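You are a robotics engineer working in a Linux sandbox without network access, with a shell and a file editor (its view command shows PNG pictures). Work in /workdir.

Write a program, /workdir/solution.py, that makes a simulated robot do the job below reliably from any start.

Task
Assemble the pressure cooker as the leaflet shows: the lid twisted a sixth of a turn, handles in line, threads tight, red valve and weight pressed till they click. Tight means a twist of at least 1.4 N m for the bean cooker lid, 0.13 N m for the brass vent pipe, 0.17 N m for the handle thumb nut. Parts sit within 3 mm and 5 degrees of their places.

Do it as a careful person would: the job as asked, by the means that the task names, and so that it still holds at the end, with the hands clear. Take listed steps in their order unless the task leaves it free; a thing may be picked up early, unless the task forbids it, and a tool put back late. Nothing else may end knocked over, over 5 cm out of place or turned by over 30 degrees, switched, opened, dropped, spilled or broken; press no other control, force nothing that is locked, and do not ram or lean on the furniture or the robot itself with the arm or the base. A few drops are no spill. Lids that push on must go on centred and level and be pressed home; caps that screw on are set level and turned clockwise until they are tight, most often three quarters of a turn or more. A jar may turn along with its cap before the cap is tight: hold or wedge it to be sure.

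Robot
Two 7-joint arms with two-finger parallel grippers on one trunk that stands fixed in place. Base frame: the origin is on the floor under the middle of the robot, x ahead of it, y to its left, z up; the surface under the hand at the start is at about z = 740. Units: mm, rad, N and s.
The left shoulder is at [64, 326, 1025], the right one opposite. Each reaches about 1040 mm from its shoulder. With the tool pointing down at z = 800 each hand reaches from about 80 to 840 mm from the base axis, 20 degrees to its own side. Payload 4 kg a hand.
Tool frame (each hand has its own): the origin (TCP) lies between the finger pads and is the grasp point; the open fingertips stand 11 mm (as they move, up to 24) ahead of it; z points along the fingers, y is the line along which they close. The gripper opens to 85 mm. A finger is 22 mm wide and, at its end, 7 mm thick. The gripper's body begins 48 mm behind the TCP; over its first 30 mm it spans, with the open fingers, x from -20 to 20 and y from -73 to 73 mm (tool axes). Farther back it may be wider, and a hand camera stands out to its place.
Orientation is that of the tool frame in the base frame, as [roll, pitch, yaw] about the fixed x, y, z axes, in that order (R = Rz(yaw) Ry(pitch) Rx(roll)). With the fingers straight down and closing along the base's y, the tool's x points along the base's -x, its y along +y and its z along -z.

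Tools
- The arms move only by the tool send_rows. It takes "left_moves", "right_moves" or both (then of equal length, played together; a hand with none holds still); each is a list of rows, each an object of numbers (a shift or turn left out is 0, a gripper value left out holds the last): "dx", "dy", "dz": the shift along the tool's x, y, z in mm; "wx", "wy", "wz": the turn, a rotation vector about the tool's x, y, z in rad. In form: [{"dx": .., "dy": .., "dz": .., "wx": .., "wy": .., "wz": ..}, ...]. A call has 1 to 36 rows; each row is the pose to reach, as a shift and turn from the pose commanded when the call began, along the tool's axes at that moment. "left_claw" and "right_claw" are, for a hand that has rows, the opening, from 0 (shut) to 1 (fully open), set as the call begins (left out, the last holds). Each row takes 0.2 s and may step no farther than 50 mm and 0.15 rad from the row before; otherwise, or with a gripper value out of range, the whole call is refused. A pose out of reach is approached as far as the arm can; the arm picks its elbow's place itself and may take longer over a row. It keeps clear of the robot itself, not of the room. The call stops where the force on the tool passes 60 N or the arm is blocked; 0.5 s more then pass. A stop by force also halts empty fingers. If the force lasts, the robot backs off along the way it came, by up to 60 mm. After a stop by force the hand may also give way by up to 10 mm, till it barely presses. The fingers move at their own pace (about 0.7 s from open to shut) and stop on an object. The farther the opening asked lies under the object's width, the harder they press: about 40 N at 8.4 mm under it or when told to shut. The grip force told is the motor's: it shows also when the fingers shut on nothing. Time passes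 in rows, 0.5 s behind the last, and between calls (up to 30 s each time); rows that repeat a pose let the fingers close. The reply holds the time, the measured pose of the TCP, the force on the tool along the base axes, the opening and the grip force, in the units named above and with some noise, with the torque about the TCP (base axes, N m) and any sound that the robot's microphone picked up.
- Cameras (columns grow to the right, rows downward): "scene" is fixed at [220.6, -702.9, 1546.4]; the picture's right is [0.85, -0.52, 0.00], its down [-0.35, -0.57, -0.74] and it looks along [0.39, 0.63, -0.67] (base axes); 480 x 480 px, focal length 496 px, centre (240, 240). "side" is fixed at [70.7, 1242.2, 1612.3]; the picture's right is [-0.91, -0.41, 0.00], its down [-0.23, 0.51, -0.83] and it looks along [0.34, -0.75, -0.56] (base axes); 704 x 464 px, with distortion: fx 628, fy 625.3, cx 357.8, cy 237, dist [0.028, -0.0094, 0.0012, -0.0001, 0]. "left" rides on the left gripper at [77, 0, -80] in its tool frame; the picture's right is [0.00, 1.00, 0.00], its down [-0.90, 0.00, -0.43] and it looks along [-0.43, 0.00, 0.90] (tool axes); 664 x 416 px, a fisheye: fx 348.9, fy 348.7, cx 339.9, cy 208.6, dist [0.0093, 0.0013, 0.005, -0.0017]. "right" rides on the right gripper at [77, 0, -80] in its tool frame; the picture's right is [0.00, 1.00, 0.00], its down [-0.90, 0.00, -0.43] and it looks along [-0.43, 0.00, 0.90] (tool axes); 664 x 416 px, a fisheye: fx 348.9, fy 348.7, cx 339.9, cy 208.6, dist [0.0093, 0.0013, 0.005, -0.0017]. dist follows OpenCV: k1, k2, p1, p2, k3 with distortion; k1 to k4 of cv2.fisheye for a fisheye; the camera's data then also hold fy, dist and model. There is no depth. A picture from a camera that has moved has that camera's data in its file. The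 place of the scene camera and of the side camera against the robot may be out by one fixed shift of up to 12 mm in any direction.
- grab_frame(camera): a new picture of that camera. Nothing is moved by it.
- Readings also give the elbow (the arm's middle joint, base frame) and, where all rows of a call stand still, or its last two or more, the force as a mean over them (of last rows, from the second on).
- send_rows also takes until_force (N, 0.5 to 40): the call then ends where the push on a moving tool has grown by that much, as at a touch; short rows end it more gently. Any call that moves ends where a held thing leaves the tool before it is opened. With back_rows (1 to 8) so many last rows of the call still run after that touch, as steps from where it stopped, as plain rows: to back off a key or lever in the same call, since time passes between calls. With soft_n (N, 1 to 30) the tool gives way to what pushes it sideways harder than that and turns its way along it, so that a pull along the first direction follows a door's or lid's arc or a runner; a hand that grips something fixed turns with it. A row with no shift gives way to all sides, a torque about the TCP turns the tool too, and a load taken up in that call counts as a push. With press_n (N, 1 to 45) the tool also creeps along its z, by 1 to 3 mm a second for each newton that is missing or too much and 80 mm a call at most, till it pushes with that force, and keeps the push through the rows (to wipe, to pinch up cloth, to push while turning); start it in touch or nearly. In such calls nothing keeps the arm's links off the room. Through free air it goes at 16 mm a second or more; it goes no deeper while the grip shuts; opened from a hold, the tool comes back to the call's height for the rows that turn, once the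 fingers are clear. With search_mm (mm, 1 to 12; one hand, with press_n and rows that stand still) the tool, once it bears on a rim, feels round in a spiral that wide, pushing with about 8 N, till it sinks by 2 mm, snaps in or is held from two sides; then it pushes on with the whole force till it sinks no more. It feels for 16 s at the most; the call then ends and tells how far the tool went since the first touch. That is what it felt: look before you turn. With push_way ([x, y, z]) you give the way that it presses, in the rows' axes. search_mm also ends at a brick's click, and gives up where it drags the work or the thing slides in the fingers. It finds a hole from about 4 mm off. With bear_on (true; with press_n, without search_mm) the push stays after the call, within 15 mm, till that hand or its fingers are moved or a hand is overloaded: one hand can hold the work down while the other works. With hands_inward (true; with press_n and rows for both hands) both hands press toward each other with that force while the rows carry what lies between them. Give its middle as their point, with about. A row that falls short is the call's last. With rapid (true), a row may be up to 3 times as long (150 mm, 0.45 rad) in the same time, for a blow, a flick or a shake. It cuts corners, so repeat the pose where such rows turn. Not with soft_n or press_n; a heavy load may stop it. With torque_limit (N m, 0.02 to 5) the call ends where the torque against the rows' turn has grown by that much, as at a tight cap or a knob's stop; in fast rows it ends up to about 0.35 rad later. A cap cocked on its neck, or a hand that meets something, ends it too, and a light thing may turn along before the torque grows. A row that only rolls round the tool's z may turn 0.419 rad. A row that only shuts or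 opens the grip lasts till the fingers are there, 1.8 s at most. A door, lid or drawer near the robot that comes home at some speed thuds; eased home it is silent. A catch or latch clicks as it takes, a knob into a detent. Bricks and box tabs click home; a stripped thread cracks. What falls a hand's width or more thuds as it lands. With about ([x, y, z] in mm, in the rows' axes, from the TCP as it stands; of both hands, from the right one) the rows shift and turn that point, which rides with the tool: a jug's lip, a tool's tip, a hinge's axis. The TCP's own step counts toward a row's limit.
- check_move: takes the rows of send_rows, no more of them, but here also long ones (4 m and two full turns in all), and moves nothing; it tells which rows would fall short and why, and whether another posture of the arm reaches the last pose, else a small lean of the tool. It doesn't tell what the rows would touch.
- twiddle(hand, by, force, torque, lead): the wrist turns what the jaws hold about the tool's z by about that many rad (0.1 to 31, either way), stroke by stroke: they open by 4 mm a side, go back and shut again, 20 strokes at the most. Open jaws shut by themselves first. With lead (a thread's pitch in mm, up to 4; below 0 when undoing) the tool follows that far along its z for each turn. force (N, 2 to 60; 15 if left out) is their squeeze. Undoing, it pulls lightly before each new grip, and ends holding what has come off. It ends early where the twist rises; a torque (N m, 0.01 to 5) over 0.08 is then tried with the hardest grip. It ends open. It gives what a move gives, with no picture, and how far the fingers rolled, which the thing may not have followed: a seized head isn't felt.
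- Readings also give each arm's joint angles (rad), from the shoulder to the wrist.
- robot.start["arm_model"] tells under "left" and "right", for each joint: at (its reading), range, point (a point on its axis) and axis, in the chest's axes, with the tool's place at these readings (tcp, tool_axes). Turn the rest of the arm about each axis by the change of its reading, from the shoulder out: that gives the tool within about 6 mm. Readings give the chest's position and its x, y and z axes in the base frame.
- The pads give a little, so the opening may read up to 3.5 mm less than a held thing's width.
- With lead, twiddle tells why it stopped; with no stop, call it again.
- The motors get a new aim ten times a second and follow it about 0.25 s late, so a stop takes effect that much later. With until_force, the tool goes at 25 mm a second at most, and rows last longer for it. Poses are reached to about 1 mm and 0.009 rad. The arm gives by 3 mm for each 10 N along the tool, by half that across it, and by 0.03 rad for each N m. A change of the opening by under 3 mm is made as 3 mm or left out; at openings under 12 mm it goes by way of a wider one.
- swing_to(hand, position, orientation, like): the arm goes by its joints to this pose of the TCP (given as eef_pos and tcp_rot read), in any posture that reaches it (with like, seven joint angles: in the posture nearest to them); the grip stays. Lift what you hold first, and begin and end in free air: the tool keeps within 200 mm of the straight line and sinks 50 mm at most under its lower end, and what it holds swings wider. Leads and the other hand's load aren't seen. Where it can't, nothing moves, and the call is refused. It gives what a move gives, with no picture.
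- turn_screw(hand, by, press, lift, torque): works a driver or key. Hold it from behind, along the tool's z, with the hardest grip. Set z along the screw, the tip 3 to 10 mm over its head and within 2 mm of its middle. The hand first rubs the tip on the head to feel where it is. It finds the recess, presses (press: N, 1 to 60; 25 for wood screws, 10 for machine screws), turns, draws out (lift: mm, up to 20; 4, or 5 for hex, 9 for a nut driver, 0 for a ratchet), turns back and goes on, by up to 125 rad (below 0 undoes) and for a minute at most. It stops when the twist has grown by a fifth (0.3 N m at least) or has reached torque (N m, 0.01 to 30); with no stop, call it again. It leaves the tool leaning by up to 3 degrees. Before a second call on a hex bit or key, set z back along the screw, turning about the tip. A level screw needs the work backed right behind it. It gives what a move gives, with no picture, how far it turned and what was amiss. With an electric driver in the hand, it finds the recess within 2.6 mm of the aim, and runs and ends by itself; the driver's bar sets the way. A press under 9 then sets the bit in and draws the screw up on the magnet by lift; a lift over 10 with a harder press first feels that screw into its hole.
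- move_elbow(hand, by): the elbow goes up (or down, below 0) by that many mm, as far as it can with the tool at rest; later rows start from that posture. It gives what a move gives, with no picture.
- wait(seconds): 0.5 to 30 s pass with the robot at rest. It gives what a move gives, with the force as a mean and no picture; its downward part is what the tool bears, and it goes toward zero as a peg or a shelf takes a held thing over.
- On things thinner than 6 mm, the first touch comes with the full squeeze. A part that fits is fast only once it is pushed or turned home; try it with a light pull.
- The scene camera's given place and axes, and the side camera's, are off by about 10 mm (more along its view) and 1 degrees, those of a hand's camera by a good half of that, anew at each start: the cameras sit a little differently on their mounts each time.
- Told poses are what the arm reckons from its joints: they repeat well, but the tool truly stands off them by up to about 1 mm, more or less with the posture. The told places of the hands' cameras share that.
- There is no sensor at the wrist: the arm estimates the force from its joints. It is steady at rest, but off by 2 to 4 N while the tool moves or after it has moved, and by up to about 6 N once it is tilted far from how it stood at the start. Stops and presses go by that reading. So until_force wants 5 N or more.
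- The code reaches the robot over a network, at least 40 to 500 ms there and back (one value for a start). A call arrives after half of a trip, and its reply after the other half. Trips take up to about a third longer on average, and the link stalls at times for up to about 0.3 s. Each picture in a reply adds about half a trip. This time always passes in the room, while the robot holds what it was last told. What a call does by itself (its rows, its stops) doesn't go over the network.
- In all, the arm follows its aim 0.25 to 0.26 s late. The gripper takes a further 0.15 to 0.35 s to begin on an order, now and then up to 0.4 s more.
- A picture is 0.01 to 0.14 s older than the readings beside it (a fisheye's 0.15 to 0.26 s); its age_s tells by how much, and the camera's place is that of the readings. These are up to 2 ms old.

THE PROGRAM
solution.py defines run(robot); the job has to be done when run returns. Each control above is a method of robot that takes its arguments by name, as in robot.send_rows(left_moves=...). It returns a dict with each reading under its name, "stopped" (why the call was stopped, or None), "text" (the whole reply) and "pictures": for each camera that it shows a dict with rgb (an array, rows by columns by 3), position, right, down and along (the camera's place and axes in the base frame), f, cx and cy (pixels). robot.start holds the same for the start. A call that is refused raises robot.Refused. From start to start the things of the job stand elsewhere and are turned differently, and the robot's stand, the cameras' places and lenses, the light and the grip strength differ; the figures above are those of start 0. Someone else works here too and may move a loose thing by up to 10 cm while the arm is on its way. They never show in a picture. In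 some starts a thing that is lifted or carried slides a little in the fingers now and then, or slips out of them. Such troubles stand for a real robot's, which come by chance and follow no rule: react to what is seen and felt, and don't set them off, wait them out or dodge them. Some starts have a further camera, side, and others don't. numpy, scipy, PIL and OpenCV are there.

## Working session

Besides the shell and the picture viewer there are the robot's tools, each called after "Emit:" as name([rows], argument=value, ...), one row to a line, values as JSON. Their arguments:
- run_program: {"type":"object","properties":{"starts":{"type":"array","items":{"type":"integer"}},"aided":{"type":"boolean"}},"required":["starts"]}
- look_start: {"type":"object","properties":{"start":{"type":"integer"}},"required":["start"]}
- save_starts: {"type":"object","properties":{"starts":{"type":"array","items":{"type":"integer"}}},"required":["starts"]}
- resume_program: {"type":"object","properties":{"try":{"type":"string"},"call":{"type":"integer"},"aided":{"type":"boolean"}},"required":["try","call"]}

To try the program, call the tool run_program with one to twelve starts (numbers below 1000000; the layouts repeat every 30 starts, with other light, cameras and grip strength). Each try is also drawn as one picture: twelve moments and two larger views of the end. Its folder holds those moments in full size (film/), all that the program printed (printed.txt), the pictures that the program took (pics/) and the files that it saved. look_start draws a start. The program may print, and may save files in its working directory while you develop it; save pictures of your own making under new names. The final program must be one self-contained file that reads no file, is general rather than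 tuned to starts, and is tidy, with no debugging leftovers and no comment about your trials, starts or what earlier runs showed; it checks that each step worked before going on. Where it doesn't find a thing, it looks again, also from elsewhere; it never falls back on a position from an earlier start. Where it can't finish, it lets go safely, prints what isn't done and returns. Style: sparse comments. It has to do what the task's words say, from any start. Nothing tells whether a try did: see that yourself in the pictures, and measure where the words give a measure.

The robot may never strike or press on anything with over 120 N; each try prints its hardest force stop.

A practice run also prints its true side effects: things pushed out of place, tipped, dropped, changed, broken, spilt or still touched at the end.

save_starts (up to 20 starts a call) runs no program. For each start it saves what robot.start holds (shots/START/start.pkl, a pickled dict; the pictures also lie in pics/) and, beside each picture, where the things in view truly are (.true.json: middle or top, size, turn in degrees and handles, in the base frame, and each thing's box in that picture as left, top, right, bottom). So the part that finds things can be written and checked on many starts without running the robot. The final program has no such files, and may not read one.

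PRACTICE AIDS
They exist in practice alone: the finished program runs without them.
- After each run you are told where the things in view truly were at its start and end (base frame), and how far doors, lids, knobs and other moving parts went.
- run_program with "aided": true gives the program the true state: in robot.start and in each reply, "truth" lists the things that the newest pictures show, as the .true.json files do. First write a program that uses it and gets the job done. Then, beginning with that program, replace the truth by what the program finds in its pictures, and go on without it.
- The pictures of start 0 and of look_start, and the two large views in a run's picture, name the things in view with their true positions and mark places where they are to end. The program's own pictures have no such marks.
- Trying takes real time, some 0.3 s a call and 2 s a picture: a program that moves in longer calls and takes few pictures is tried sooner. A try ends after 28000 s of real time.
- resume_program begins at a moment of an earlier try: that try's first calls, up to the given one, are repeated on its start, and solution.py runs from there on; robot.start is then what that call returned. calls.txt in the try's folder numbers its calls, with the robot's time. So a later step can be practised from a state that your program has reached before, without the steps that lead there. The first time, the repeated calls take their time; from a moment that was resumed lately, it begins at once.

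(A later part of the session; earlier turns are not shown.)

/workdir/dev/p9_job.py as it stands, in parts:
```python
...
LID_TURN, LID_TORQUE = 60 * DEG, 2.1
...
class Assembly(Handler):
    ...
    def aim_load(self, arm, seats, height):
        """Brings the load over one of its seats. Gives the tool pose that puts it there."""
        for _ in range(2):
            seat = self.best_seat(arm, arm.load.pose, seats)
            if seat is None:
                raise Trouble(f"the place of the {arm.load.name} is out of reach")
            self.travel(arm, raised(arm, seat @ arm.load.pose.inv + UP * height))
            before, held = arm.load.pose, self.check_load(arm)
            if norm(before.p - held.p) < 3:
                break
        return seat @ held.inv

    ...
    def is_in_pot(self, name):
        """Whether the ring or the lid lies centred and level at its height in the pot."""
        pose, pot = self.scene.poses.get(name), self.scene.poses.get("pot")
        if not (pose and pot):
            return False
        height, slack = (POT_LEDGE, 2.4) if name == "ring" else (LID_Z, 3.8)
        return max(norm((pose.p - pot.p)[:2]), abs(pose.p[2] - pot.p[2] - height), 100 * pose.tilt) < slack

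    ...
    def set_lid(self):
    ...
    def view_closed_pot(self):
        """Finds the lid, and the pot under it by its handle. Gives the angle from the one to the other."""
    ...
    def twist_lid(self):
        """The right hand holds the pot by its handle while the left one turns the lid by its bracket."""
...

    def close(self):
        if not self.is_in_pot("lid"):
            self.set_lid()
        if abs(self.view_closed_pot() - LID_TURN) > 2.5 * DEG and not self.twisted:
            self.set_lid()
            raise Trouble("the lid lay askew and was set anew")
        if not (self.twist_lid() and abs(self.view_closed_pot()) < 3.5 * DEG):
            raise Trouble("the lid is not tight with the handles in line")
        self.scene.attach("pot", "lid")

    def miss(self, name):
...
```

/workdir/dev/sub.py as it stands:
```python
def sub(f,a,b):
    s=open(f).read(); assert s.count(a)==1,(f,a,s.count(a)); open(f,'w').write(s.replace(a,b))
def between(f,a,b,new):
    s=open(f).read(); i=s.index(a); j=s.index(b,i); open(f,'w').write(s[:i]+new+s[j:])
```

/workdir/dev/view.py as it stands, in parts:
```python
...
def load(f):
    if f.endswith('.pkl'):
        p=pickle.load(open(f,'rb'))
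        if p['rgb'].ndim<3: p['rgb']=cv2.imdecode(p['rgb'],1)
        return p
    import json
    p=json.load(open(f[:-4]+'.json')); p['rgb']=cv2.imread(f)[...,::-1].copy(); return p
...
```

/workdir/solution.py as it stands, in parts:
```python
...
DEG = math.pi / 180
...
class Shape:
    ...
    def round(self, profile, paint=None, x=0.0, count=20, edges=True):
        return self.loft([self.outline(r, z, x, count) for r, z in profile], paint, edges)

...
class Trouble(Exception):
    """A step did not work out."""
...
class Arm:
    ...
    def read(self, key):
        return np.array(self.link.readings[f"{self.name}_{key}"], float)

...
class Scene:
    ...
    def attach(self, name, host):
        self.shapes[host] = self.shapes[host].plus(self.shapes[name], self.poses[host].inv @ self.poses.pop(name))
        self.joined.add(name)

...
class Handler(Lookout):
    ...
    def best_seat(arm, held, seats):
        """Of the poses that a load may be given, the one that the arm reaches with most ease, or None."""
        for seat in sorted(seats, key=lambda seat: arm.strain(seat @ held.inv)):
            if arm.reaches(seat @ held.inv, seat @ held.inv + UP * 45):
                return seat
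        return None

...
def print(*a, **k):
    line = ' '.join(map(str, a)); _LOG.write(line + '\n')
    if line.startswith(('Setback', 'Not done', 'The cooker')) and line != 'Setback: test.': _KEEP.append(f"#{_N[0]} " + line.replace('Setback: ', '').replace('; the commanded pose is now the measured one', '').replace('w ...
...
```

```bash
cd /workdir; cp dev/final_067.py solution.py; W=190 dev/L 076 1109 158 175; grep -E 'REL|feel|load|closed|grip lid|Setback' runs/076_start1109/log.txt | tail -18 | cut -c1-170; grep -E 'closed|feel' runs/076_start{14,3,1202}/log.txt | grep -v REL | cut -c1-120
```

```text
  #158 391.0 send l {'claw': 0.27} p[658.1,319.8,853.1] F[0.3,1.6,1.7] M[-0.21,-0.02,-0.02] g23.2/0.1 
  #159 look left
  #160 393.2 send l  p[658.9,319.3,833.4] F[0.8,0.6,1.5] M[-0.08,0.29,-0.08] g23.2/0.1 
  #161 395.8 send l {'until_force': 9} p[658.0,319.6,808.2] F[0.3,0.8,1.5] M[0.02,-0.03,-0.04] g23.2/0.1 
  #162 397.2 send l {'claw': 0.0} p[658.1,319.7,808.5] F[0.3,0.6,1.9] M[0.08,-0.02,-0.06] g7.6/32.2 
  #163 398.4 send l  p[658.1,319.7,808.5] F[0.6,0.8,1.9] M[0.11,0.05,-0.06] g7.6/31.7 
   grip lid left [658.2 319.9 807.9] yaw 29.0 tilt 180.0 w7.2 o23.2 final True gap 7.6 held [ 0.1  0.  68.1] yaw -149.8 tilt 179.9 [#163 t398.4]
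  #164 402.0 send l  p[658.6,320.0,820.0] F[0.9,0.9,-2.5] M[-0.12,0.21,-0.01] g7.6/31.8 
  #165 404.1 send l  p[657.9,319.7,853.1] F[0.1,0.2,-3.1] M[0.06,-0.02,-0.01] g7.6/32.1 
  #166 409.1 send l  p[601.7,216.9,993.8] F[-0.6,0.8,-1.4] M[-0.2,-0.06,0.13] g7.6/31.5 
  #167 413.9 send l  p[531.5,88.7,959.2] F[0.0,1.8,-1.5] M[-0.15,0.1,-0.04] g7.6/32.0 
  #168 look left
   load [ 0.8  0.4 71.4] yaw -151.0 tilt 178.9 err [0.2 0.7 0.8] -0.0 [#168 t413.9]
REL after check_load: true lid -30.0 pot -86.0 rel 56 z 920.0 potc [537.0, 17.0, 801.0]; seen {'pot': -86.2}
Setback: the place of the lid is out of reach.
== recover  [#168 t413.9]
  #169 415.9 send l  p[531.5,88.7,959.3] F[0.1,1.8,-1.4] M[-0.14,0.1,-0.04] g7.6/31.4 
  #170 418.7 send l {'until_force': 25} p[531.5,88.8,998.8] F[1.6,1.0,-2.2] M[-0.19,0.23,-0.18] g7.6/31.8 
== put left [#170 t418.7]
  #171 422.4 send l  p[553.2,130.0,997.2] F[1.2,0.5,2.9] M[-0.05,0.19,0.08] g0.0/23.8 row 7: the held thing left the tool; the commanded pose is now the measured one
Setback: the left arm was stopped: row 7: the held thing left the tool; the commanded pose is now the measured one.
== recover  [#171 t422.4]
  #172 423.6 send l  p[553.0,130.1,997.1] F[1.1,0.4,2.9] M[-0.12,0.17,-0.07] g0.0/23.7 
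  #173 425.2 send l {'claw': 0.35} p[553.0,130.1,997.1] F[1.1,0.4,2.7] M[-0.13,0.16,-0.05] g30.0/0.1 
  #174 426.4 send l  p[553.0,130.0,997.1] F[1.2,0.5,2.8] M[-0.14,0.18,-0.06] g30.0/0.0 
  #175 428.8 send l  p[552.0,130.1,1056.7] F[-0.4,1.1,1.1] M[-0.16,0.01,-0.12] g30.0/0.1 
REL after check_load: true lid -30.0 pot -86.0 rel 56 z 920.0 potc [537.0, 17.0, 801.0]; seen {'pot': -86.2}
Setback: the place of the lid is out of reach.
Setback: the left arm was stopped: stopped in row 7 (left hand): the held thing left the tool; the commanded pose is now the measured one.
   grip lid left [541.4 134.1 930.3] yaw -105.8 tilt 179.7 w7.2 o23.2 final False gap 7.2 held [10.4  0.  67.4] yaw -104.9 tilt 173.4 [#198 t495.2]
REL after release: true lid 75.0 pot -87.0 rel 162 z 773.0 potc [536.0, 17.0, 801.0]; seen {'lid': 75.0, 'pot': -86.7}
   grip lid left [645.9 315.  808.3] yaw 0.2 tilt 180.0 w7.2 o23.2 final True gap 7.2 held [ 0.2  0.  68.3] yaw -75.0 tilt 179.9 [#218 t546.3]
   load [ 0.1  0.2 67.8] yaw -74.9 tilt 179.7 err [0.4 0.5 0.1] 0.2 [#223 t558.6]
REL after check_load: true lid -27.0 pot -87.0 rel 60 z 925.0 potc [536.0, 17.0, 801.0]; seen {'pot': -86.7}
   feel -> 3.0 [#227 t566.1]
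REL after feel: true lid -27.0 pot -87.0 rel 60 z 892.0 potc [535.0, 20.0, 801.0]; seen {'pot': -86.7}
REL after release: true lid -27.0 pot -87.0 rel 60 z 890.0 potc [535.0, 20.0, 801.0]; seen {'lid': -26.9, 'pot': -86.7}
   closed 60.4 pot err [0.6 0.6 0.5] -0.1
REL after view_closed_pot: true lid -27.0 pot -87.0 rel 60 z 890.0 potc [535.0, 20.0, 801.0]; seen {'lid': -26.7, 'pot': -87.1}
REL after clamp: true lid -27.0 pot -87.0 rel 60 z 890.0 potc [535.0, 19.0, 801.0]; seen {'lid': -26.7, 'pot': -87.1}
REL after clamp: true lid -27.0 pot -87.0 rel 60 z 890.0 potc [535.0, 19.0, 801.0]; seen {'lid': -26.7, 'pot': -87.1}
REL after twist_lid: true lid -85.0 pot -85.0 rel 0 z 888.0 potc [529.0, 21.0, 801.0]; seen {'lid': -87.1, 'pot': -87.1}
   closed 0.5 pot err [1.3 1.1 0.8] -0.4
REL after view_closed_pot: true lid -85.0 pot -85.0 rel 0 z 888.0 potc [529.0, 21.0, 801.0]; seen {'lid': -84.9, 'pot': -85.4}
runs/076_start14/log.txt:   feel -> 0.8 [#244 t669.3]
runs/076_start14/log.txt:   closed 54.5 pot err [-0.2  0.9  0.3] 0.2
runs/076_start14/log.txt:   feel -> 1.6 [#273 t741.4]
runs/076_start14/log.txt:   closed 59.0 pot err [-0.2  0.5  0.4] -0.2
runs/076_start14/log.txt:   closed -1.1 pot err [0.6 0.6 0.4] -0.3
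runs/076_start3/log.txt:   feel -> 1.2 [#221 t508.0]
runs/076_start3/log.txt:   closed 54.2 pot err [-0.1  0.4  1. ] 0.2
runs/076_start3/log.txt:   feel -> 1.2 [#250 t566.1]
runs/076_start3/log.txt:   closed 59.8 pot err [-1.1  0.4  0.6] 0.2
runs/076_start3/log.txt:   closed -0.1 pot err [0.9 0.8 0.1] -0.5
runs/076_start1202/log.txt:   feel -> 1.2 [#176 t427.9]
runs/076_start1202/log.txt:   closed 55.3 pot err [-0.2  1.6  0.7] 0.5
runs/076_start1202/log.txt:   feel -> 1.2 [#205 t491.5]
runs/076_start1202/log.txt:   closed 59.5 pot err [-0.5  1.1  0.5] 0.5
runs/076_start1202/log.txt:   closed -0.4 pot err [-0.2  1.6  0.3] 0.6
```

```bash
cd /workdir/dev; python3 - <<'E'
from sub import *
f='p9_job.py'
sub(f,'''        for _ in range(2):
            seat = self.best_seat(arm, arm.load.pose, seats)
            if seat is None:
                raise Trouble(f"the place of the {arm.load.name} is out of reach")
''','''        seat = self.best_seat(arm, arm.load.pose, seats)
        if seat is None:
            raise Trouble(f"the place of the {arm.load.name} is out of reach")
        for _ in range(2):
''')
between(f,'    def close(self):','        self.scene.attach("pot", "lid")','''    def close(self):
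        """The lid turns by a sixth from where it is set, so the handles come in line only if it is set truly."""
        if not self.is_in_pot("lid"):
            self.set_lid()
        if abs(self.view_closed_pot() - LID_TURN) > 2 * DEG and not self.twisted:
            self.set_lid()
            raise Trouble("the lid lay askew and was set anew")
        if not (self.twist_lid() and abs(self.view_closed_pot()) < 4 * DEG):
            raise Trouble("the lid is not tight with the handles in line")
''')
E
cd ..; cat dev/p[1-9]_*.py > solution.py; python3 -m py_compile solution.py; awk 'length>120' solution.py; python3 -m pyflakes solution.py 2>&1 | head; grep -n -i -E 'truth|debug|open\(|pickle|start [0-9]' solution.py; cp solution.py dev/final_077.py; diff dev/final_067.py solution.py
```

```text
python3.13: No module named pyflakes
185,189c185,188
<     @functools.cached_property
<     def crosswise(self):
<         """The shape with only those edges that tell a shift along x."""
<         shape = Shape(self.spacing)
<         shape.pieces, shape.rows = self.pieces, [edge for edge in self.rows if abs(edge[3]) < 0.9]
---
>     def telling(self, motion):
>         """The shape with only those edges that tell a motion, which is given as its direction at points."""
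>         shape, rows = Shape(self.spacing), np.asarray(self.rows)
>         shape.pieces, shape.rows = self.pieces, rows[np.abs((motion(rows[:, :3]) * rows[:, 3:6]).sum(1)) < 0.9]
1379,1380c1378,1381
<         arm = plan.arm
<         arm.go(arm.aim + way_in(arm.aim) * 20, raised(arm, arm.aim + way_in(arm.aim) * 45), step=10)
---
>         arm, grip = plan.arm, plan.arm.aim
>         if name == "lid":  # slowly, so that it leaves a pot at rest
>             arm.go(grip + way_in(grip) * 12, step=1)
>         arm.go(grip + way_in(grip) * 20, raised(arm, grip + way_in(grip) * 45), step=10)
1392c1393
<         """Sees how far the load has slid or tipped between the pads."""
---
>         """Sees how far the load has slid, tipped or turned between the pads."""
1404c1405,1409
<             pose = best_scan(shape.crosswise, poses, [view], grid((2, 0.5)) * pose.R[:, 0], 100)
---
>             pose = best_scan(shape.telling(lambda p: way(0)), poses, [view], grid((2, 0.5)) * pose.R[:, 0], 100)
>         if name == "lid":
>             poses = [pose.turned(pose.axis * yaw * DEG) for yaw in np.arange(-40, 40, 0.5)]
>             pose = best_scan(shape.telling(lambda p: unit(np.cross(UP, p))), poses, [view], grid((1, 0.5)) * UP, 150)
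>         if name in ("handle", "lid"):
1562a1568,1569
>     twisted = False
> 
1663a1671,1673
>         seat = self.best_seat(arm, arm.load.pose, seats)
>         if seat is None:
>             raise Trouble(f"the place of the {arm.load.name} is out of reach")
1665,1667d1674
<             seat = self.best_seat(arm, arm.load.pose, seats)
<             if seat is None:
<                 raise Trouble(f"the place of the {arm.load.name} is out of reach")
1719,1720c1726,1727
<         self.ready_pot()
<         seats = seat_poses("lid", self.locate("pot", self.left))
---
>         pot = self.ready_pot()
>         seats = seat_poses("lid", pot if self.is_in_pot("lid") else self.locate("pot", self.left))
1763c1770
<         lid, tight = scene.poses["lid"], False
---
>         lid, tight, self.twisted = scene.poses["lid"], False, True
1765c1772
<         while to_go > -0.3 and not tight:
---
>         while to_go > -0.4 and not tight:
1776a1784
>         """The lid turns by a sixth from where it is set, so the handles come in line only if it is set truly."""
1779,1780c1787,1790
<         self.view_closed_pot()
<         if not (self.twist_lid() and abs(self.view_closed_pot()) < 3.5 * DEG):
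---
>         if abs(self.view_closed_pot() - LID_TURN) > 2 * DEG and not self.twisted:
>             self.set_lid()
>             raise Trouble("the lid lay askew and was set anew")
>         if not (self.twist_lid() and abs(self.view_closed_pot()) < 4 * DEG):
```

Emit:
run_program(starts=[1229,1232,1244,1272,1295,1326,1357,1388,1419,1450,1481,1503])

```text
start 1229: the program ran to its end; ended at 1790 s after 707 calls; force stops 0; side effects: none; picture: runs/077_start1229/film.png
truly, at the start (base frame, mm): bean cooker pot middle [613.0, -24.0, 801.0], turned -88.0 degrees; cooker sealing ring middle [741.0, -351.0, 745.0], turned -84.0 degrees; cooker lid handle middle [443.0, 142.0, 749.0], turned 93.0 degrees; valve washer middle [465.0, -195.0, 759.0], turned -90.0 degrees; bean cooker lid middle [629.0, 320.0, 773.0], turned 179.0 degrees; handle thumb nut middle [605.0, -303.0, 746.0], turned -86.0 degrees; red safety valve middle [677.0, -470.0, 750.0], turned -135.0 degrees; brass vent pipe middle [400.0, -238.0, 749.0], turned -25.0 degrees; valve weight middle [528.0, -243.0, 756.0], turned -140.0 degrees; valve board middle [465.0, -250.0, 753.0], turned -90.0 degrees; pressure cooker leaflet middle [893.0, 35.0, 873.0], turned -87.0 degrees
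truly, at the end (base frame, mm): bean cooker pot middle [535.0, 20.0, 801.0], turned -84.0 degrees; cooker sealing ring middle [527.0, 91.0, 862.0], turned -33.0 degrees; cooker lid handle middle [543.0, -59.0, 900.0], turned -84.0 degrees; valve washer middle [528.0, 92.0, 899.0], turned -66.0 degrees; bean cooker lid middle [530.0, 62.0, 888.0], turned -84.0 degrees; handle thumb nut middle [535.0, 17.0, 915.0], turned -60.0 degrees; red safety valve middle [522.0, 146.0, 897.0], turned -56.0 degrees; brass vent pipe middle [527.0, 91.0, 918.0], turned -23.0 degrees; valve weight middle [527.0, 91.0, 930.0], turned -115.0 degrees; valve board middle [465.0, -250.0, 753.0], turned -90.0 degrees
Setback: the right arm was stopped: stopped in row 10 (right hand): the held thing left the tool; the commanded pose is now the measured one.
The cooker is assembled.

start 1232: the program ran to its end; ended at 1955 s after 786 calls; force stops 0; side effects: none; picture: runs/077_start1232/film.png
truly, at the start (base frame, mm): bean cooker pot middle [708.0, -99.0, 801.0], turned -99.0 degrees; cooker sealing ring middle [780.0, -418.0, 745.0], turned -9.0 degrees; cooker lid handle middle [483.0, 74.0, 749.0], turned -79.0 degrees; valve washer middle [515.0, -245.0, 759.0], turned -90.0 degrees; bean cooker lid middle [691.0, 319.0, 773.0], turned -116.0 degrees; handle thumb nut middle [472.0, -417.0, 752.0], turned -22.0 degrees; red safety valve middle [448.0, -221.0, 750.0], turned -9.0 degrees; brass vent pipe middle [857.0, -436.0, 750.0], turned 179.0 degrees; valve weight middle [472.0, -138.0, 756.0], turned -40.0 degrees; valve board middle [515.0, -300.0, 753.0], turned -90.0 degrees
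truly, at the end (base frame, mm): bean cooker pot middle [593.0, -42.0, 801.0], turned -82.0 degrees; cooker sealing ring middle [583.0, 28.0, 862.0], turned 30.0 degrees; cooker lid handle middle [605.0, -121.0, 900.0], turned -82.0 degrees; valve washer middle [583.0, 29.0, 899.0], turned -39.0 degrees; bean cooker lid middle [587.0, 0.0, 888.0], turned -82.0 degrees; handle thumb nut middle [594.0, -46.0, 915.0], turned -52.0 degrees; red safety valve middle [575.0, 83.0, 897.0], turned 9.0 degrees; brass vent pipe middle [583.0, 28.0, 918.0], turned -3.0 degrees; valve weight middle [583.0, 28.0, 930.0], turned 40.0 degrees; valve board middle [515.0, -300.0, 753.0], turned -90.0 degrees
Setback: the right arm was stopped: stopped in row 6 (right hand): the held thing left the tool; the commanded pose is now the measured one.
Setback: the right arm was stopped: stopped in row 11 (right hand): the held thing left the tool; the commanded pose is now the measured one.
Setback: the right arm was stopped: stopped in row 5 (right hand): the held thing left the tool; the commanded pose is now the measured one.
Setback: the right arm was stopped: stopped in row 5 (right hand): the held thing left the tool; the commanded pose is now the measured one.
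Setback: the right arm was stopped: stopped in row 5 (right hand): the held thing left the tool; the commanded pose is now the measured one.
The cooker is assembled.

start 1244: the program ran to its end; ended at 1914 s after 699 calls; force stops 0; side effects: none; picture: runs/077_start1244/film.png
truly, at the start (base frame, mm): bean cooker pot middle [721.0, 109.0, 801.0], turned -83.0 degrees; cooker sealing ring middle [812.0, -334.0, 745.0], turned -70.0 degrees; cooker lid handle middle [535.0, 220.0, 749.0], turned -99.0 degrees; valve washer middle [550.0, -84.0, 759.0], turned -90.0 degrees; bean cooker lid middle [758.0, 506.0, 773.0], turned -178.0 degrees; handle thumb nut middle [516.0, -20.0, 756.0], turned -65.0 degrees; red safety valve middle [634.0, -149.0, 750.0], turned -122.0 degrees; brass vent pipe middle [511.0, 59.0, 749.0], turned -10.0 degrees; valve weight middle [567.0, -249.0, 766.0], turned -59.0 degrees; valve board middle [550.0, -139.0, 753.0], turned -90.0 degrees
truly, at the end (base frame, mm): bean cooker pot middle [540.0, 118.0, 801.0], turned -112.0 degrees; cooker sealing ring middle [567.0, 185.0, 862.0], turned -15.0 degrees; cooker lid handle middle [508.0, 45.0, 900.0], turned -113.0 degrees; valve washer middle [567.0, 184.0, 899.0], turned -128.0 degrees; bean cooker lid middle [556.0, 158.0, 888.0], turned -113.0 degrees; handle thumb nut middle [538.0, 116.0, 915.0], turned -66.0 degrees; red safety valve middle [589.0, 235.0, 897.0], turned -91.0 degrees; brass vent pipe middle [567.0, 185.0, 918.0], turned 91.0 degrees; valve weight middle [567.0, 185.0, 930.0], turned -51.0 degrees
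The cooker is assembled.

start 1272: the program ran to its end; ended at 1723 s after 691 calls; force stops 0; side effects: none; picture: runs/077_start1272/film.png
truly, at the start (base frame, mm): bean cooker pot middle [650.0, -132.0, 801.0], turned -90.0 degrees; cooker sealing ring middle [764.0, -524.0, 745.0], turned 0.0 degrees; cooker lid handle middle [500.0, 134.0, 749.0], turned 95.0 degrees; valve washer middle [515.0, -295.0, 759.0], turned -90.0 degrees; bean cooker lid middle [688.0, 234.0, 773.0], turned 109.0 degrees; handle thumb nut middle [625.0, -605.0, 746.0], turned 14.0 degrees; red safety valve middle [451.0, -351.0, 750.0], turned -156.0 degrees; brass vent pipe middle [449.0, -426.0, 749.0], turned -105.0 degrees; valve weight middle [707.0, -358.0, 756.0], turned 151.0 degrees; valve board middle [515.0, -350.0, 753.0], turned -90.0 degrees
truly, at the end (base frame, mm): bean cooker pot middle [580.0, -50.0, 801.0], turned -88.0 degrees; cooker sealing ring middle [578.0, 20.0, 862.0], turned 48.0 degrees; cooker lid handle middle [584.0, -130.0, 900.0], turned -88.0 degrees; valve washer middle [578.0, 22.0, 899.0], turned -72.0 degrees; bean cooker lid middle [579.0, -7.0, 888.0], turned -88.0 degrees; handle thumb nut middle [581.0, -53.0, 915.0], turned 72.0 degrees; red safety valve middle [576.0, 77.0, 897.0], turned -129.0 degrees; brass vent pipe middle [578.0, 22.0, 918.0], turned 71.0 degrees; valve weight middle [578.0, 22.0, 930.0], turned -178.0 degrees; valve board middle [515.0, -350.0, 753.0], turned -90.0 degrees
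Setback: the right arm was stopped: stopped in row 13 (right hand): the held thing left the tool; the commanded pose is now the measured one.
Setback: the right arm was stopped: stopped in row 7 (right hand): the held thing left the tool; the commanded pose is now the measured one.
The cooker is assembled.

start 1295: the program ran to its end; ended at 1870 s after 692 calls; force stops 0; side effects: none; picture: runs/077_start1295/film.png
truly, at the start (base frame, mm): bean cooker pot middle [651.0, -19.0, 801.0], turned -96.0 degrees; cooker sealing ring middle [826.0, -387.0, 745.0], turned -123.0 degrees; cooker lid handle middle [432.0, 84.0, 749.0], turned -99.0 degrees; valve washer middle [451.0, -184.0, 759.0], turned -82.0 degrees; bean cooker lid middle [671.0, 408.0, 773.0], turned 115.0 degrees; handle thumb nut middle [602.0, -382.0, 746.0], turned 97.0 degrees; red safety valve middle [494.0, -446.0, 750.0], turned 27.0 degrees; brass vent pipe middle [439.0, -269.0, 759.0], turned 93.0 degrees; valve weight middle [863.0, -230.0, 759.0], turned 12.0 degrees; valve board middle [459.0, -239.0, 753.0], turned -82.0 degrees
truly, at the end (base frame, mm): bean cooker pot middle [571.0, -40.0, 801.0], turned -95.0 degrees; cooker sealing ring middle [577.0, 30.0, 862.0], turned -82.0 degrees; cooker lid handle middle [563.0, -120.0, 900.0], turned -95.0 degrees; valve washer middle [576.0, 31.0, 899.0], turned -96.0 degrees; bean cooker lid middle [574.0, 2.0, 888.0], turned -95.0 degrees; handle thumb nut middle [570.0, -44.0, 915.0], turned 129.0 degrees; red safety valve middle [581.0, 86.0, 897.0], turned 78.0 degrees; brass vent pipe middle [577.0, 31.0, 918.0], turned 60.0 degrees; valve weight middle [577.0, 31.0, 930.0], turned -37.0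 degrees; valve board middle [459.0, -239.0, 753.0], turned -82.0 degrees
Setback: the right arm was stopped: stopped in row 7 (right hand): the held thing left the tool; the commanded pose is now the measured one.
The cooker is assembled.

start 1326: the program ran to its end; ended at 2292 s after 811 calls; force stops 0; side effects: none; picture: runs/077_start1326/film.png
truly, at the start (base frame, mm): bean cooker pot middle [650.0, -82.0, 801.0], turned -90.0 degrees; cooker sealing ring middle [696.0, -433.0, 745.0], turned -77.0 degrees; cooker lid handle middle [481.0, 98.0, 749.0], turned -82.0 degrees; valve washer middle [499.0, -249.0, 759.0], turned -91.0 degrees; bean cooker lid middle [693.0, 297.0, 773.0], turned 156.0 degrees; handle thumb nut middle [593.0, -453.0, 752.0], turned 134.0 degrees; red safety valve middle [794.0, -151.0, 750.0], turned 52.0 degrees; brass vent pipe middle [716.0, -321.0, 749.0], turned 1.0 degrees; valve weight middle [591.0, -317.0, 756.0], turned -136.0 degrees; valve board middle [498.0, -304.0, 753.0], turned -91.0 degrees
truly, at the end (base frame, mm): bean cooker pot middle [581.0, -53.0, 801.0], turned -89.0 degrees; cooker sealing ring middle [578.0, 19.0, 862.0], turned -32.0 degrees; cooker lid handle middle [583.0, -133.0, 900.0], turned -89.0 degrees; valve washer middle [580.0, 18.0, 899.0], turned -54.0 degrees; bean cooker lid middle [580.0, -11.0, 888.0], turned -89.0 degrees; handle thumb nut middle [581.0, -57.0, 915.0], turned 133.0 degrees; red safety valve middle [578.0, 73.0, 897.0], turned 78.0 degrees; brass vent pipe middle [579.0, 18.0, 918.0], turned 54.0 degrees; valve weight middle [579.0, 18.0, 930.0], turned 15.0 degrees; valve board middle [498.0, -304.0, 753.0], turned -91.0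 degrees
The cooker is assembled.

start 1357: the program ran to its end; ended at 1844 s after 751 calls; force stops 0; side effects: none; picture: runs/077_start1357/film.png
truly, at the start (base frame, mm): bean cooker pot middle [621.0, 5.0, 801.0], turned -93.0 degrees; cooker sealing ring middle [642.0, -308.0, 745.0], turned -88.0 degrees; cooker lid handle middle [426.0, 226.0, 749.0], turned -87.0 degrees; valve washer middle [465.0, -145.0, 759.0], turned -90.0 degrees; bean cooker lid middle [615.0, 388.0, 773.0], turned 165.0 degrees; handle thumb nut middle [418.0, -344.0, 751.0], turned 5.0 degrees; red safety valve middle [464.0, -25.0, 750.0], turned 119.0 degrees; brass vent pipe middle [540.0, -347.0, 748.0], turned 128.0 degrees; valve weight middle [696.0, -383.0, 766.0], turned -62.0 degrees; valve board middle [465.0, -200.0, 753.0], turned -90.0 degrees
truly, at the end (base frame, mm): bean cooker pot middle [577.0, -39.0, 801.0], turned -92.0 degrees; cooker sealing ring middle [579.0, 33.0, 862.0], turned -44.0 degrees; cooker lid handle middle [573.0, -119.0, 900.0], turned -92.0 degrees; valve washer middle [579.0, 33.0, 899.0], turned -171.0 degrees; bean cooker lid middle [578.0, 3.0, 888.0], turned -92.0 degrees; handle thumb nut middle [576.0, -43.0, 915.0], turned -6.0 degrees; red safety valve middle [581.0, 87.0, 897.0], turned 175.0 degrees; brass vent pipe middle [579.0, 32.0, 918.0], turned -76.0 degrees; valve weight middle [579.0, 32.0, 930.0], turned -65.0 degrees; valve board middle [465.0, -200.0, 753.0], turned -90.0 degrees
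The cooker is assembled.

start 1388: the program ran to its end; ended at 1692 s after 657 calls; force stops 0; side effects: none; picture: runs/077_start1388/film.png
truly, at the start (base frame, mm): bean cooker pot middle [738.0, -131.0, 801.0], turned -85.0 degrees; cooker sealing ring middle [744.0, -478.0, 745.0], turned -91.0 degrees; cooker lid handle middle [554.0, 3.0, 749.0], turned -110.0 degrees; valve washer middle [542.0, -323.0, 759.0], turned -88.0 degrees; bean cooker lid middle [727.0, 251.0, 773.0], turned 4.0 degrees; handle thumb nut middle [745.0, -382.0, 756.0], turned -79.0 degrees; red safety valve middle [519.0, -182.0, 750.0], turned 155.0 degrees; brass vent pipe middle [673.0, -491.0, 751.0], turned 43.0 degrees; valve weight middle [536.0, -514.0, 766.0], turned -47.0 degrees; valve board middle [544.0, -378.0, 753.0], turned -88.0 degrees
truly, at the end (base frame, mm): bean cooker pot middle [591.0, -34.0, 801.0], turned -83.0 degrees; cooker sealing ring middle [581.0, 37.0, 862.0], turned -38.0 degrees; cooker lid handle middle [601.0, -113.0, 900.0], turned -82.0 degrees; valve washer middle [582.0, 36.0, 899.0], turned -77.0 degrees; bean cooker lid middle [585.0, 8.0, 888.0], turned -82.0 degrees; handle thumb nut middle [591.0, -37.0, 915.0], turned -67.0 degrees; red safety valve middle [574.0, 91.0, 897.0], turned 24.0 degrees; brass vent pipe middle [582.0, 37.0, 918.0], turned -33.0 degrees; valve weight middle [582.0, 37.0, 930.0], turned 5.0 degrees; valve board middle [544.0, -378.0, 753.0], turned -88.0 degrees
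The cooker is assembled.

start 1419: the program ran to its end; ended at 2217 s after 842 calls; force stops 0; side effects: none; picture: runs/077_start1419/film.png
truly, at the start (base frame, mm): bean cooker pot middle [759.0, 65.0, 801.0], turned -83.0 degrees; cooker sealing ring middle [775.0, -251.0, 745.0], turned -84.0 degrees; cooker lid handle middle [587.0, 231.0, 749.0], turned -99.0 degrees; valve washer middle [561.0, -110.0, 759.0], turned -89.0 degrees; bean cooker lid middle [705.0, 511.0, 773.0], turned 79.0 degrees; handle thumb nut middle [782.0, -355.0, 752.0], turned 66.0 degrees; red safety valve middle [693.0, -293.0, 760.0], turned 166.0 degrees; brass vent pipe middle [511.0, 18.0, 749.0], turned -27.0 degrees; valve weight middle [549.0, -268.0, 766.0], turned 23.0 degrees; valve board middle [562.0, -165.0, 753.0], turned -89.0 degrees
truly, at the end (base frame, mm): bean cooker pot middle [586.0, 22.0, 801.0], turned -65.0 degrees; cooker sealing ring middle [557.0, 86.0, 862.0], turned -42.0 degrees; cooker lid handle middle [620.0, -50.0, 900.0], turned -65.0 degrees; valve washer middle [555.0, 87.0, 899.0], turned -75.0 degrees; bean cooker lid middle [568.0, 60.0, 888.0], turned -65.0 degrees; handle thumb nut middle [588.0, 19.0, 915.0], turned -147.0 degrees; red safety valve middle [533.0, 137.0, 897.0], turned -155.0 degrees; brass vent pipe middle [556.0, 87.0, 918.0], turned 1.0 degrees; valve weight middle [556.0, 87.0, 930.0], turned 108.0 degrees
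Setback: the left arm was stopped: stopped in row 7 (left hand): the held thing left the tool; the commanded pose is now the measured one.
Setback: the right arm was stopped: stopped in row 17 (right hand): the held thing left the tool; the commanded pose is now the measured one.
Setback: the right arm was stopped: stopped in row 5 (right hand): the held thing left the tool; the commanded pose is now the measured one.
The cooker is assembled.

start 1450: the program ran to its end; ended at 1908 s after 650 calls; force stops 0; side effects: none; picture: runs/077_start1450/film.png
truly, at the start (base frame, mm): bean cooker pot middle [703.0, 113.0, 801.0], turned -100.0 degrees; cooker sealing ring middle [707.0, -344.0, 745.0], turned -146.0 degrees; cooker lid handle middle [520.0, 257.0, 749.0], turned 77.0 degrees; valve washer middle [515.0, -95.0, 759.0], turned -90.0 degrees; bean cooker lid middle [678.0, 560.0, 773.0], turned 14.0 degrees; handle thumb nut middle [464.0, -169.0, 746.0], turned 159.0 degrees; red safety valve middle [463.0, -338.0, 750.0], turned 92.0 degrees; brass vent pipe middle [549.0, -291.0, 759.0], turned -64.0 degrees; valve weight middle [693.0, -364.0, 755.0], turned -161.0 degrees; valve board middle [515.0, -150.0, 753.0], turned -90.0 degrees
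truly, at the end (base frame, mm): bean cooker pot middle [563.0, 40.0, 801.0], turned -67.0 degrees; cooker sealing ring middle [534.0, 105.0, 862.0], turned -92.0 degrees; cooker lid handle middle [595.0, -33.0, 900.0], turned -66.0 degrees; valve washer middle [535.0, 105.0, 899.0], turned -29.0 degrees; bean cooker lid middle [546.0, 78.0, 888.0], turned -66.0 degrees; handle thumb nut middle [564.0, 36.0, 915.0], turned -159.0 degrees; red safety valve middle [512.0, 156.0, 897.0], turned 143.0 degrees; brass vent pipe middle [534.0, 105.0, 918.0], turned -92.0 degrees; valve weight middle [534.0, 105.0, 930.0], turned 94.0 degrees
The cooker is assembled.

start 1481: the program ran to its end; ended at 1659 s after 621 calls; force stops 0; side effects: none; picture: runs/077_start1481/film.png
truly, at the start (base frame, mm): bean cooker pot middle [701.0, -138.0, 801.0], turned -85.0 degrees; cooker sealing ring middle [750.0, -581.0, 745.0], turned 79.0 degrees; cooker lid handle middle [513.0, -27.0, 749.0], turned 105.0 degrees; valve washer middle [529.0, -238.0, 759.0], turned -91.0 degrees; bean cooker lid middle [723.0, 208.0, 773.0], turned 87.0 degrees; handle thumb nut middle [547.0, -477.0, 746.0], turned -165.0 degrees; red safety valve middle [741.0, -382.0, 750.0], turned 148.0 degrees; brass vent pipe middle [580.0, -548.0, 749.0], turned -88.0 degrees; valve weight middle [793.0, -377.0, 756.0], turned -48.0 degrees
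truly, at the end (base frame, mm): bean cooker pot middle [584.0, -65.0, 801.0], turned -68.0 degrees; cooker sealing ring middle [558.0, 1.0, 862.0], turned 130.0 degrees; cooker lid handle middle [614.0, -139.0, 900.0], turned -68.0 degrees; valve washer middle [558.0, 1.0, 899.0], turned -32.0 degrees; bean cooker lid middle [569.0, -26.0, 888.0], turned -68.0 degrees; handle thumb nut middle [586.0, -69.0, 915.0], turned -148.0 degrees; red safety valve middle [538.0, 52.0, 897.0], turned -178.0 degrees; brass vent pipe middle [558.0, 1.0, 918.0], turned -94.0 degrees; valve weight middle [558.0, 1.0, 930.0], turned -1.0 degrees; valve board middle [529.0, -293.0, 753.0], turned -91.0 degrees
The cooker is assembled.

start 1503: the program ran to its end; ended at 1900 s after 678 calls; force stops 0; side effects: none; picture: runs/077_start1503/film.png
truly, at the start (base frame, mm): bean cooker pot middle [745.0, -19.0, 801.0], turned -104.0 degrees; cooker sealing ring middle [733.0, -373.0, 745.0], turned -75.0 degrees; cooker lid handle middle [542.0, 103.0, 749.0], turned -76.0 degrees; valve washer middle [546.0, -117.0, 759.0], turned -88.0 degrees; bean cooker lid middle [738.0, 416.0, 773.0], turned 121.0 degrees; handle thumb nut middle [658.0, -408.0, 753.0], turned 12.0 degrees; red safety valve middle [740.0, -357.0, 750.0], turned 92.0 degrees; brass vent pipe middle [694.0, -305.0, 750.0], turned -44.0 degrees; valve weight middle [573.0, -445.0, 756.0], turned 112.0 degrees; valve board middle [547.0, -172.0, 753.0], turned -88.0 degrees
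truly, at the end (base frame, mm): bean cooker pot middle [582.0, 11.0, 801.0], turned -72.0 degrees; cooker sealing ring middle [560.0, 79.0, 862.0], turned -27.0 degrees; cooker lid handle middle [607.0, -65.0, 900.0], turned -72.0 degrees; valve washer middle [560.0, 79.0, 899.0], turned -82.0 degrees; bean cooker lid middle [569.0, 51.0, 888.0], turned -72.0 degrees; handle thumb nut middle [584.0, 8.0, 915.0], turned 54.0 degrees; red safety valve middle [544.0, 131.0, 897.0], turned 143.0 degrees; brass vent pipe middle [561.0, 79.0, 918.0], turned 144.0 degrees; valve weight middle [561.0, 79.0, 930.0], turned 152.0 degrees
The cooker is assembled.
```

```bash
cd /workdir; cmp solution.py dev/final_077.py && echo same; ls runs/077_start1232; cat runs/077_start*/printed.txt | grep -c 'left the tool'; python3 - <<'E'
import math
# pot, ring, handle, washer, lid, nut, valve, pipe, weight: x, y, z (, yaw), as reported at the end of each try
D={1229:[(535,20,801,-84),(527,91,862),(543,-59,900,-84),(528,92,899),(530,62,888,-84),(535,17,915),(522,146,897),(527,91,918),(527,91,930)],
1232:[(593,-42,801,-82),(583,28,862),(605,-121,900,-82),(583,29,899),(587,0,888,-82),(594,-46,915),(575,83,897),(583,28,918),(583,28,930)],
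1244:[(540,118,801,-112),(567,185,862),(508,45,900,-113),(567,184,899),(556,158,888,-113),(538,116,915),(589,235,897),(567,185,918),(567,185,930)],
1272:[(580,-50,801,-88),(578,20,862),(584,-130,900,-88),(578,22,899),(579,-7,888,-88),(581,-53,915),(576,77,897),(578,22,918),(578,22,930)],
1295:[(571,-40,801,-95),(577,30,862),(563,-120,900,-95),(576,31,899),(574,2,888,-95),(570,-44,915),(581,86,897),(577,31,918),(577,31,930)],
1326:[(581,-53,801,-89),(578,19,862),(583,-133,900,-89),(580,18,899),(580,-11,888,-89),(581,-57,915),(578,73,897),(579,18,918),(579,18,930)],
1357:[(577,-39,801,-92),(579,33,862),(573,-119,900,-92),(579,33,899),(578,3,888,-92),(576,-43,915),(581,87,897),(579,32,918),(579,32,930)],
1388:[(591,-34,801,-83),(581,37,862),(601,-113,900,-82),(582,36,899),(585,8,888,-82),(591,-37,915),(574,91,897),(582,37,918),(582,37,930)],
1419:[(586,22,801,-65),(557,86,862),(620,-50,900,-65),(555,87,899),(568,60,888,-65),(588,19,915),(533,137,897),(556,87,918),(556,87,930)],
1450:[(563,40,801,-67),(534,105,862),(595,-33,900,-66),(535,105,899),(546,78,888,-66),(564,36,915),(512,156,897),(534,105,918),(534,105,930)],
1481:[(584,-65,801,-68),(558,1,862),(614,-139,900,-68),(558,1,899),(569,-26,888,-68),(586,-69,915),(538,52,897),(558,1,918),(558,1,930)],
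1503:[(582,11,801,-72),(560,79,862),(607,-65,900,-72),(560,79,899),(569,51,888,-72),(584,8,915),(544,131,897),(561,79,918),(561,79,930)]}
def on(t,d): return (t[0]+d*math.cos(math.radians(t[3])),t[1]+d*math.sin(math.radians(t[3])))
for s,(pot,ring,han,was,lid,nut,val,pip,wei) in D.items():
    e=[math.dist(on(pot,-71.5),ring[:2]),math.dist(on(pot,-71.5),on(lid,-29))]+[math.dist(on(lid,x-29),t[:2]) for x,t in((151.5,han),(75,nut),(-55,val),(0,was),(0,pip),(0,wei))]
    print(s,'worst mm',round(max(e),1),'handles apart deg',han[3]-pot[3])
E
```

```text
same
calls.txt
film
film.png
pics
printed.txt
solution.py
12
1229 worst mm 1.6 handles apart deg 0
1232 worst mm 1.0 handles apart deg 0
1244 worst mm 0.8 handles apart deg -1
1272 worst mm 1.5 handles apart deg 0
1295 worst mm 1.2 handles apart deg 0
1326 worst mm 1.8 handles apart deg 0
1357 worst mm 1.0 handles apart deg 0
1388 worst mm 1.3 handles apart deg 1
1419 worst mm 1.5 handles apart deg 0
1450 worst mm 1.6 handles apart deg 1
1481 worst mm 1.1 handles apart deg 0
1503 worst mm 1.1 handles apart deg 0
```

View /workdir/runs/077_start1232/film.png

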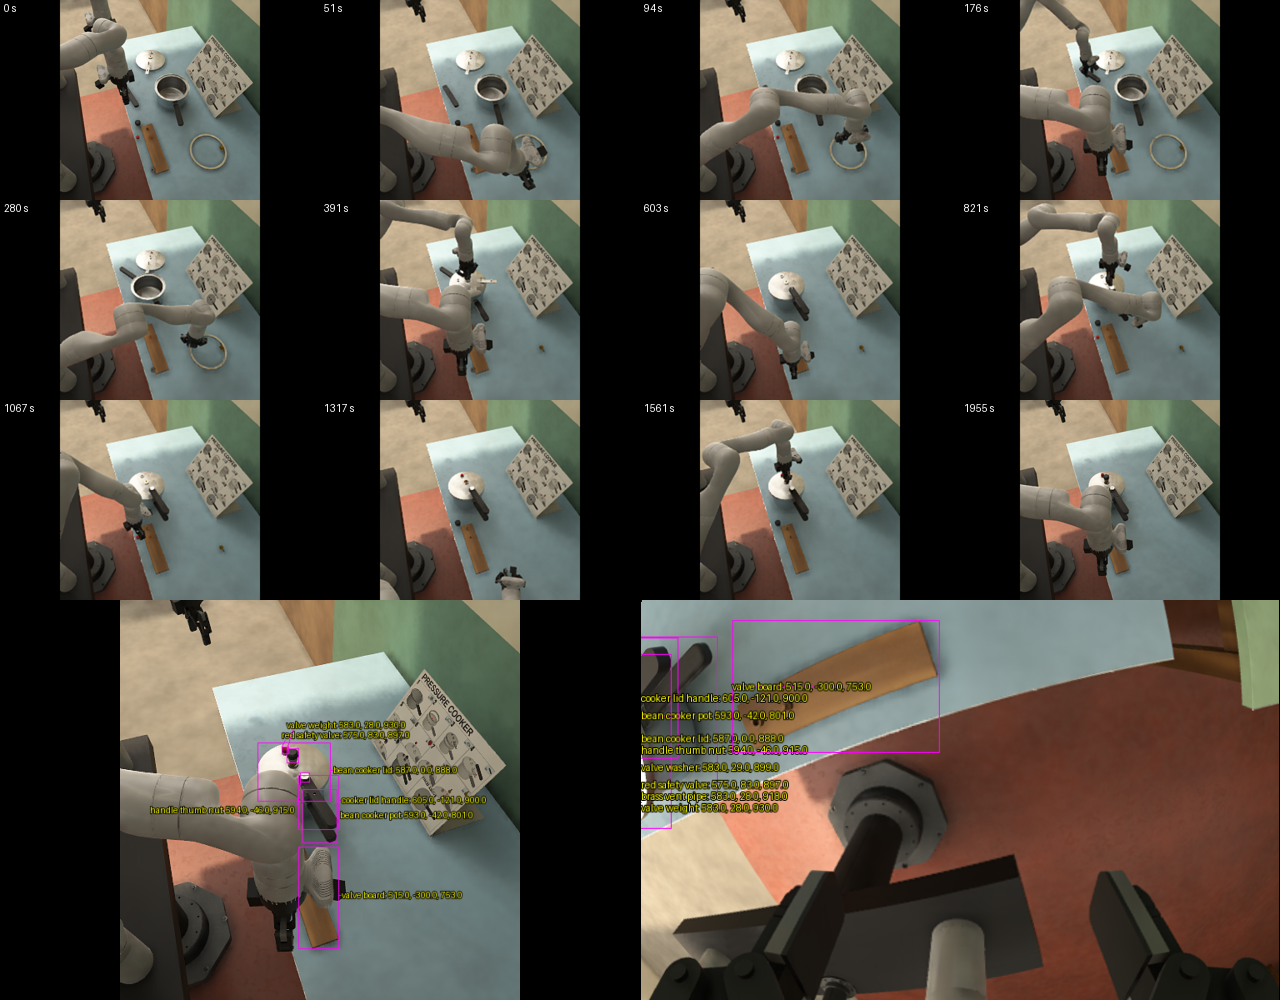

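```bash
cd /workdir; for d in runs/*/; do if [ -f $d/solution.py ] && grep -q 'def run' $d/solution.py && ! grep -q -i 'truth' $d/solution.py; then echo "$(basename $d) lines=$(wc -l < $d/solution.py) calls=$(wc -l < $d/calls.txt) | $(tail -1 $d/printed.txt 2>/dev/null | cut -c1-70)"; fi; done; python3 - <<'E'
import ast,re
s=open('/workdir/solution.py').read(); t=ast.parse(s)
names=[n.name for n in ast.walk(t) if isinstance(n,(ast.FunctionDef,ast.ClassDef))]
print('unused:',[n for n in set(names) if len(re.findall(r'\b'+n+r'\b',s))<2 and not n.startswith('__')], 'lines',s.count('\n'))
E
```

```text
064_start303 lines=1933 calls=655 | The cooker is assembled.
064_start334 lines=1933 calls=632 | The cooker is assembled.
064_start365 lines=1933 calls=635 | The cooker is assembled.
064_start396 lines=1933 calls=708 | The cooker is assembled.
064_start427 lines=1933 calls=730 | The cooker is assembled.
064_start458 lines=1933 calls=625 | The cooker is assembled.
064_start489 lines=1933 calls=650 | The cooker is assembled.
064_start520 lines=1933 calls=631 | The cooker is assembled.
064_start551 lines=1933 calls=634 | The cooker is assembled.
064_start582 lines=1933 calls=604 | The cooker is assembled.
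064_start613 lines=1933 calls=697 | The cooker is assembled.
064_start644 lines=1933 calls=667 | The cooker is assembled.
067_start1016 lines=1942 calls=730 | The cooker is assembled.
067_start675 lines=1942 calls=653 | The cooker is assembled.
067_start706 lines=1942 calls=627 | The cooker is assembled.
067_start737 lines=1942 calls=724 | The cooker is assembled.
067_start768 lines=1942 calls=688 | The cooker is assembled.
067_start799 lines=1942 calls=667 | The cooker is assembled.
067_start830 lines=1942 calls=660 | The cooker is assembled.
067_start861 lines=1942 calls=615 | The cooker is assembled.
067_start892 lines=1942 calls=831 | The cooker is assembled.
067_start923 lines=1942 calls=668 | The cooker is assembled.
067_start954 lines=1942 calls=851 | The cooker is assembled.
067_start985 lines=1942 calls=622 | The cooker is assembled.
069_start1047 lines=1942 calls=745 | The cooker is assembled.
069_start1078 lines=1942 calls=604 | The cooker is assembled.
069_start1109 lines=1942 calls=559 | Not done: the lid, the handle, the nut, the valve, the washer, the pip
069_start1140 lines=1942 calls=807 | The cooker is assembled.
069_start1171 lines=1942 calls=616 | The cooker is assembled.
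069_start1202 lines=1942 calls=567 | Not done: the lid, the handle, the nut, the valve, the washer, the pip
077_start1229 lines=1952 calls=707 | The cooker is assembled.
077_start1232 lines=1952 calls=786 | The cooker is assembled.
077_start1244 lines=1952 calls=699 | The cooker is assembled.
077_start1272 lines=1952 calls=691 | The cooker is assembled.
077_start1295 lines=1952 calls=692 | The cooker is assembled.
077_start1326 lines=1952 calls=811 | The cooker is assembled.
077_start1357 lines=1952 calls=751 | The cooker is assembled.
077_start1388 lines=1952 calls=657 | The cooker is assembled.
077_start1419 lines=1952 calls=842 | The cooker is assembled.
077_start1450 lines=1952 calls=650 | The cooker is assembled.
077_start1481 lines=1952 calls=621 | The cooker is assembled.
077_start1503 lines=1952 calls=678 | The cooker is assembled.
unused: ['run'] lines 1952
```

```bash
cd /workdir; for d in $(ls -d runs/*/ | head -12); do echo "$(basename $d) lines=$(wc -l < $d/solution.py 2>/dev/null) calls=$(wc -l < $d/calls.txt) truth=$(grep -c -i truth $d/solution.py 2>/dev/null) truejson=$(ls $d/pics 2>/dev/null | grep -c true) | $(head -c 90 $d/printed.txt | tr '\n' ' ')"; done; ls runs | sed 's/_start.*//' | uniq -c | tr '\n' ';' | tr -s ' '
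```

```text
002_start1 lines= calls= truth= truejson=0 | 
004_start0 lines=76 calls=14 truth=5 truejson=0 | dict_keys(['stopped', 'text', 'clock', 'left_eef_pos', 'left_tcp_rot', 'left_ft_force', 'l
005_start0 lines=106 calls=65 truth=5 truejson=0 | go left [678.2 490.  927.1] -> [634.3, 450.6, 954.5] [-3.14, -0.303, -3.138] F [-2.2, 1.2,
007_start0 lines=120 calls=6 truth=6 truejson=0 | home left [-0.26  0.22 -0.04  1.5   0.01  1.42  0.22] 0.00010575110426396978 [-0.248, 0.21
007_start1 lines=120 calls=6 truth=6 truejson=0 | home left [-0.26  0.22 -0.04  1.5   0.01  1.42  0.22] 0.00010580869417024458 [-0.227, 0.21
007_start4 lines=120 calls=6 truth=6 truejson=0 | home left [-0.26  0.22 -0.04  1.5   0.01  1.42  0.22] 0.00010572780203796904 [-0.253, 0.21
007_start7 lines=120 calls=6 truth=6 truejson=0 | home left [-0.26  0.22 -0.04  1.5   0.01  1.42  0.22] 0.0001057299981459896 [-0.222, 0.211
008_start0 lines=121 calls=108 truth=6 truejson=0 | home left [-0.26  0.22 -0.04  1.5   0.01  1.42  0.22] 0.00010575110426396978 [-0.248, 0.21
008_start1 lines=121 calls=108 truth=6 truejson=0 | home left [-0.26  0.22 -0.04  1.5   0.01  1.42  0.22] 0.00010580869417024458 [-0.227, 0.21
008_start4 lines=121 calls=108 truth=6 truejson=0 | home left [-0.26  0.22 -0.04  1.5   0.01  1.42  0.22] 0.00010572780203796904 [-0.255, 0.21
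008_start7 lines=121 calls=108 truth=6 truejson=0 | home left [-0.26  0.22 -0.04  1.5   0.01  1.42  0.22] 0.0001057299981459896 [-0.23, 0.215,
009_start0 lines=628 calls=39 truth=5 truejson=0 |   #1 7.2 swin l  p[450.1,420.1,1080.1] F[-0.1,0.6,1.8] M[-0.19,-0.15,-0.04] g85.3/0.1    #
 1 002; 1 004; 1 005; 4 007; 4 008; 1 009; 1 010; 1 011; 1 012; 1 013; 1 014; 1 015; 1 016; 3 017; 1 018; 1 019; 1 020; 1 021; 1 022; 1 023; 1 024; 1 025; 1 026; 1 027; 1 028; 1 029; 2 030; 1 031; 1 032; 1 033; 1 034; 1 035; 2 036; 12 037; 9 038; 9 039; 1 040; 2 041; 2 042; 1 043; 1 044; 1 045; 12 046; 2 047; 2 048; 12 049; 1 050; 12 051; 6 052; 4 053; 1 054; 1 055; 12 056; 12 057; 12 058; 12 059; 1 060; 12 061; 12 062; 12 063; 12 064; 4 065; 6 066; 12 067; 1 068; 6 069; 1 070; 1 071; 2 072; 3 073; 1 074; 1 075; 4 076; 12 077;bash: runs/002_start1//solution.py: No such file or directory
bash: runs/002_start1//calls.txt: No such file or directory
head: cannot open 'runs/002_start1//printed.txt' for reading: No such file or directory
```

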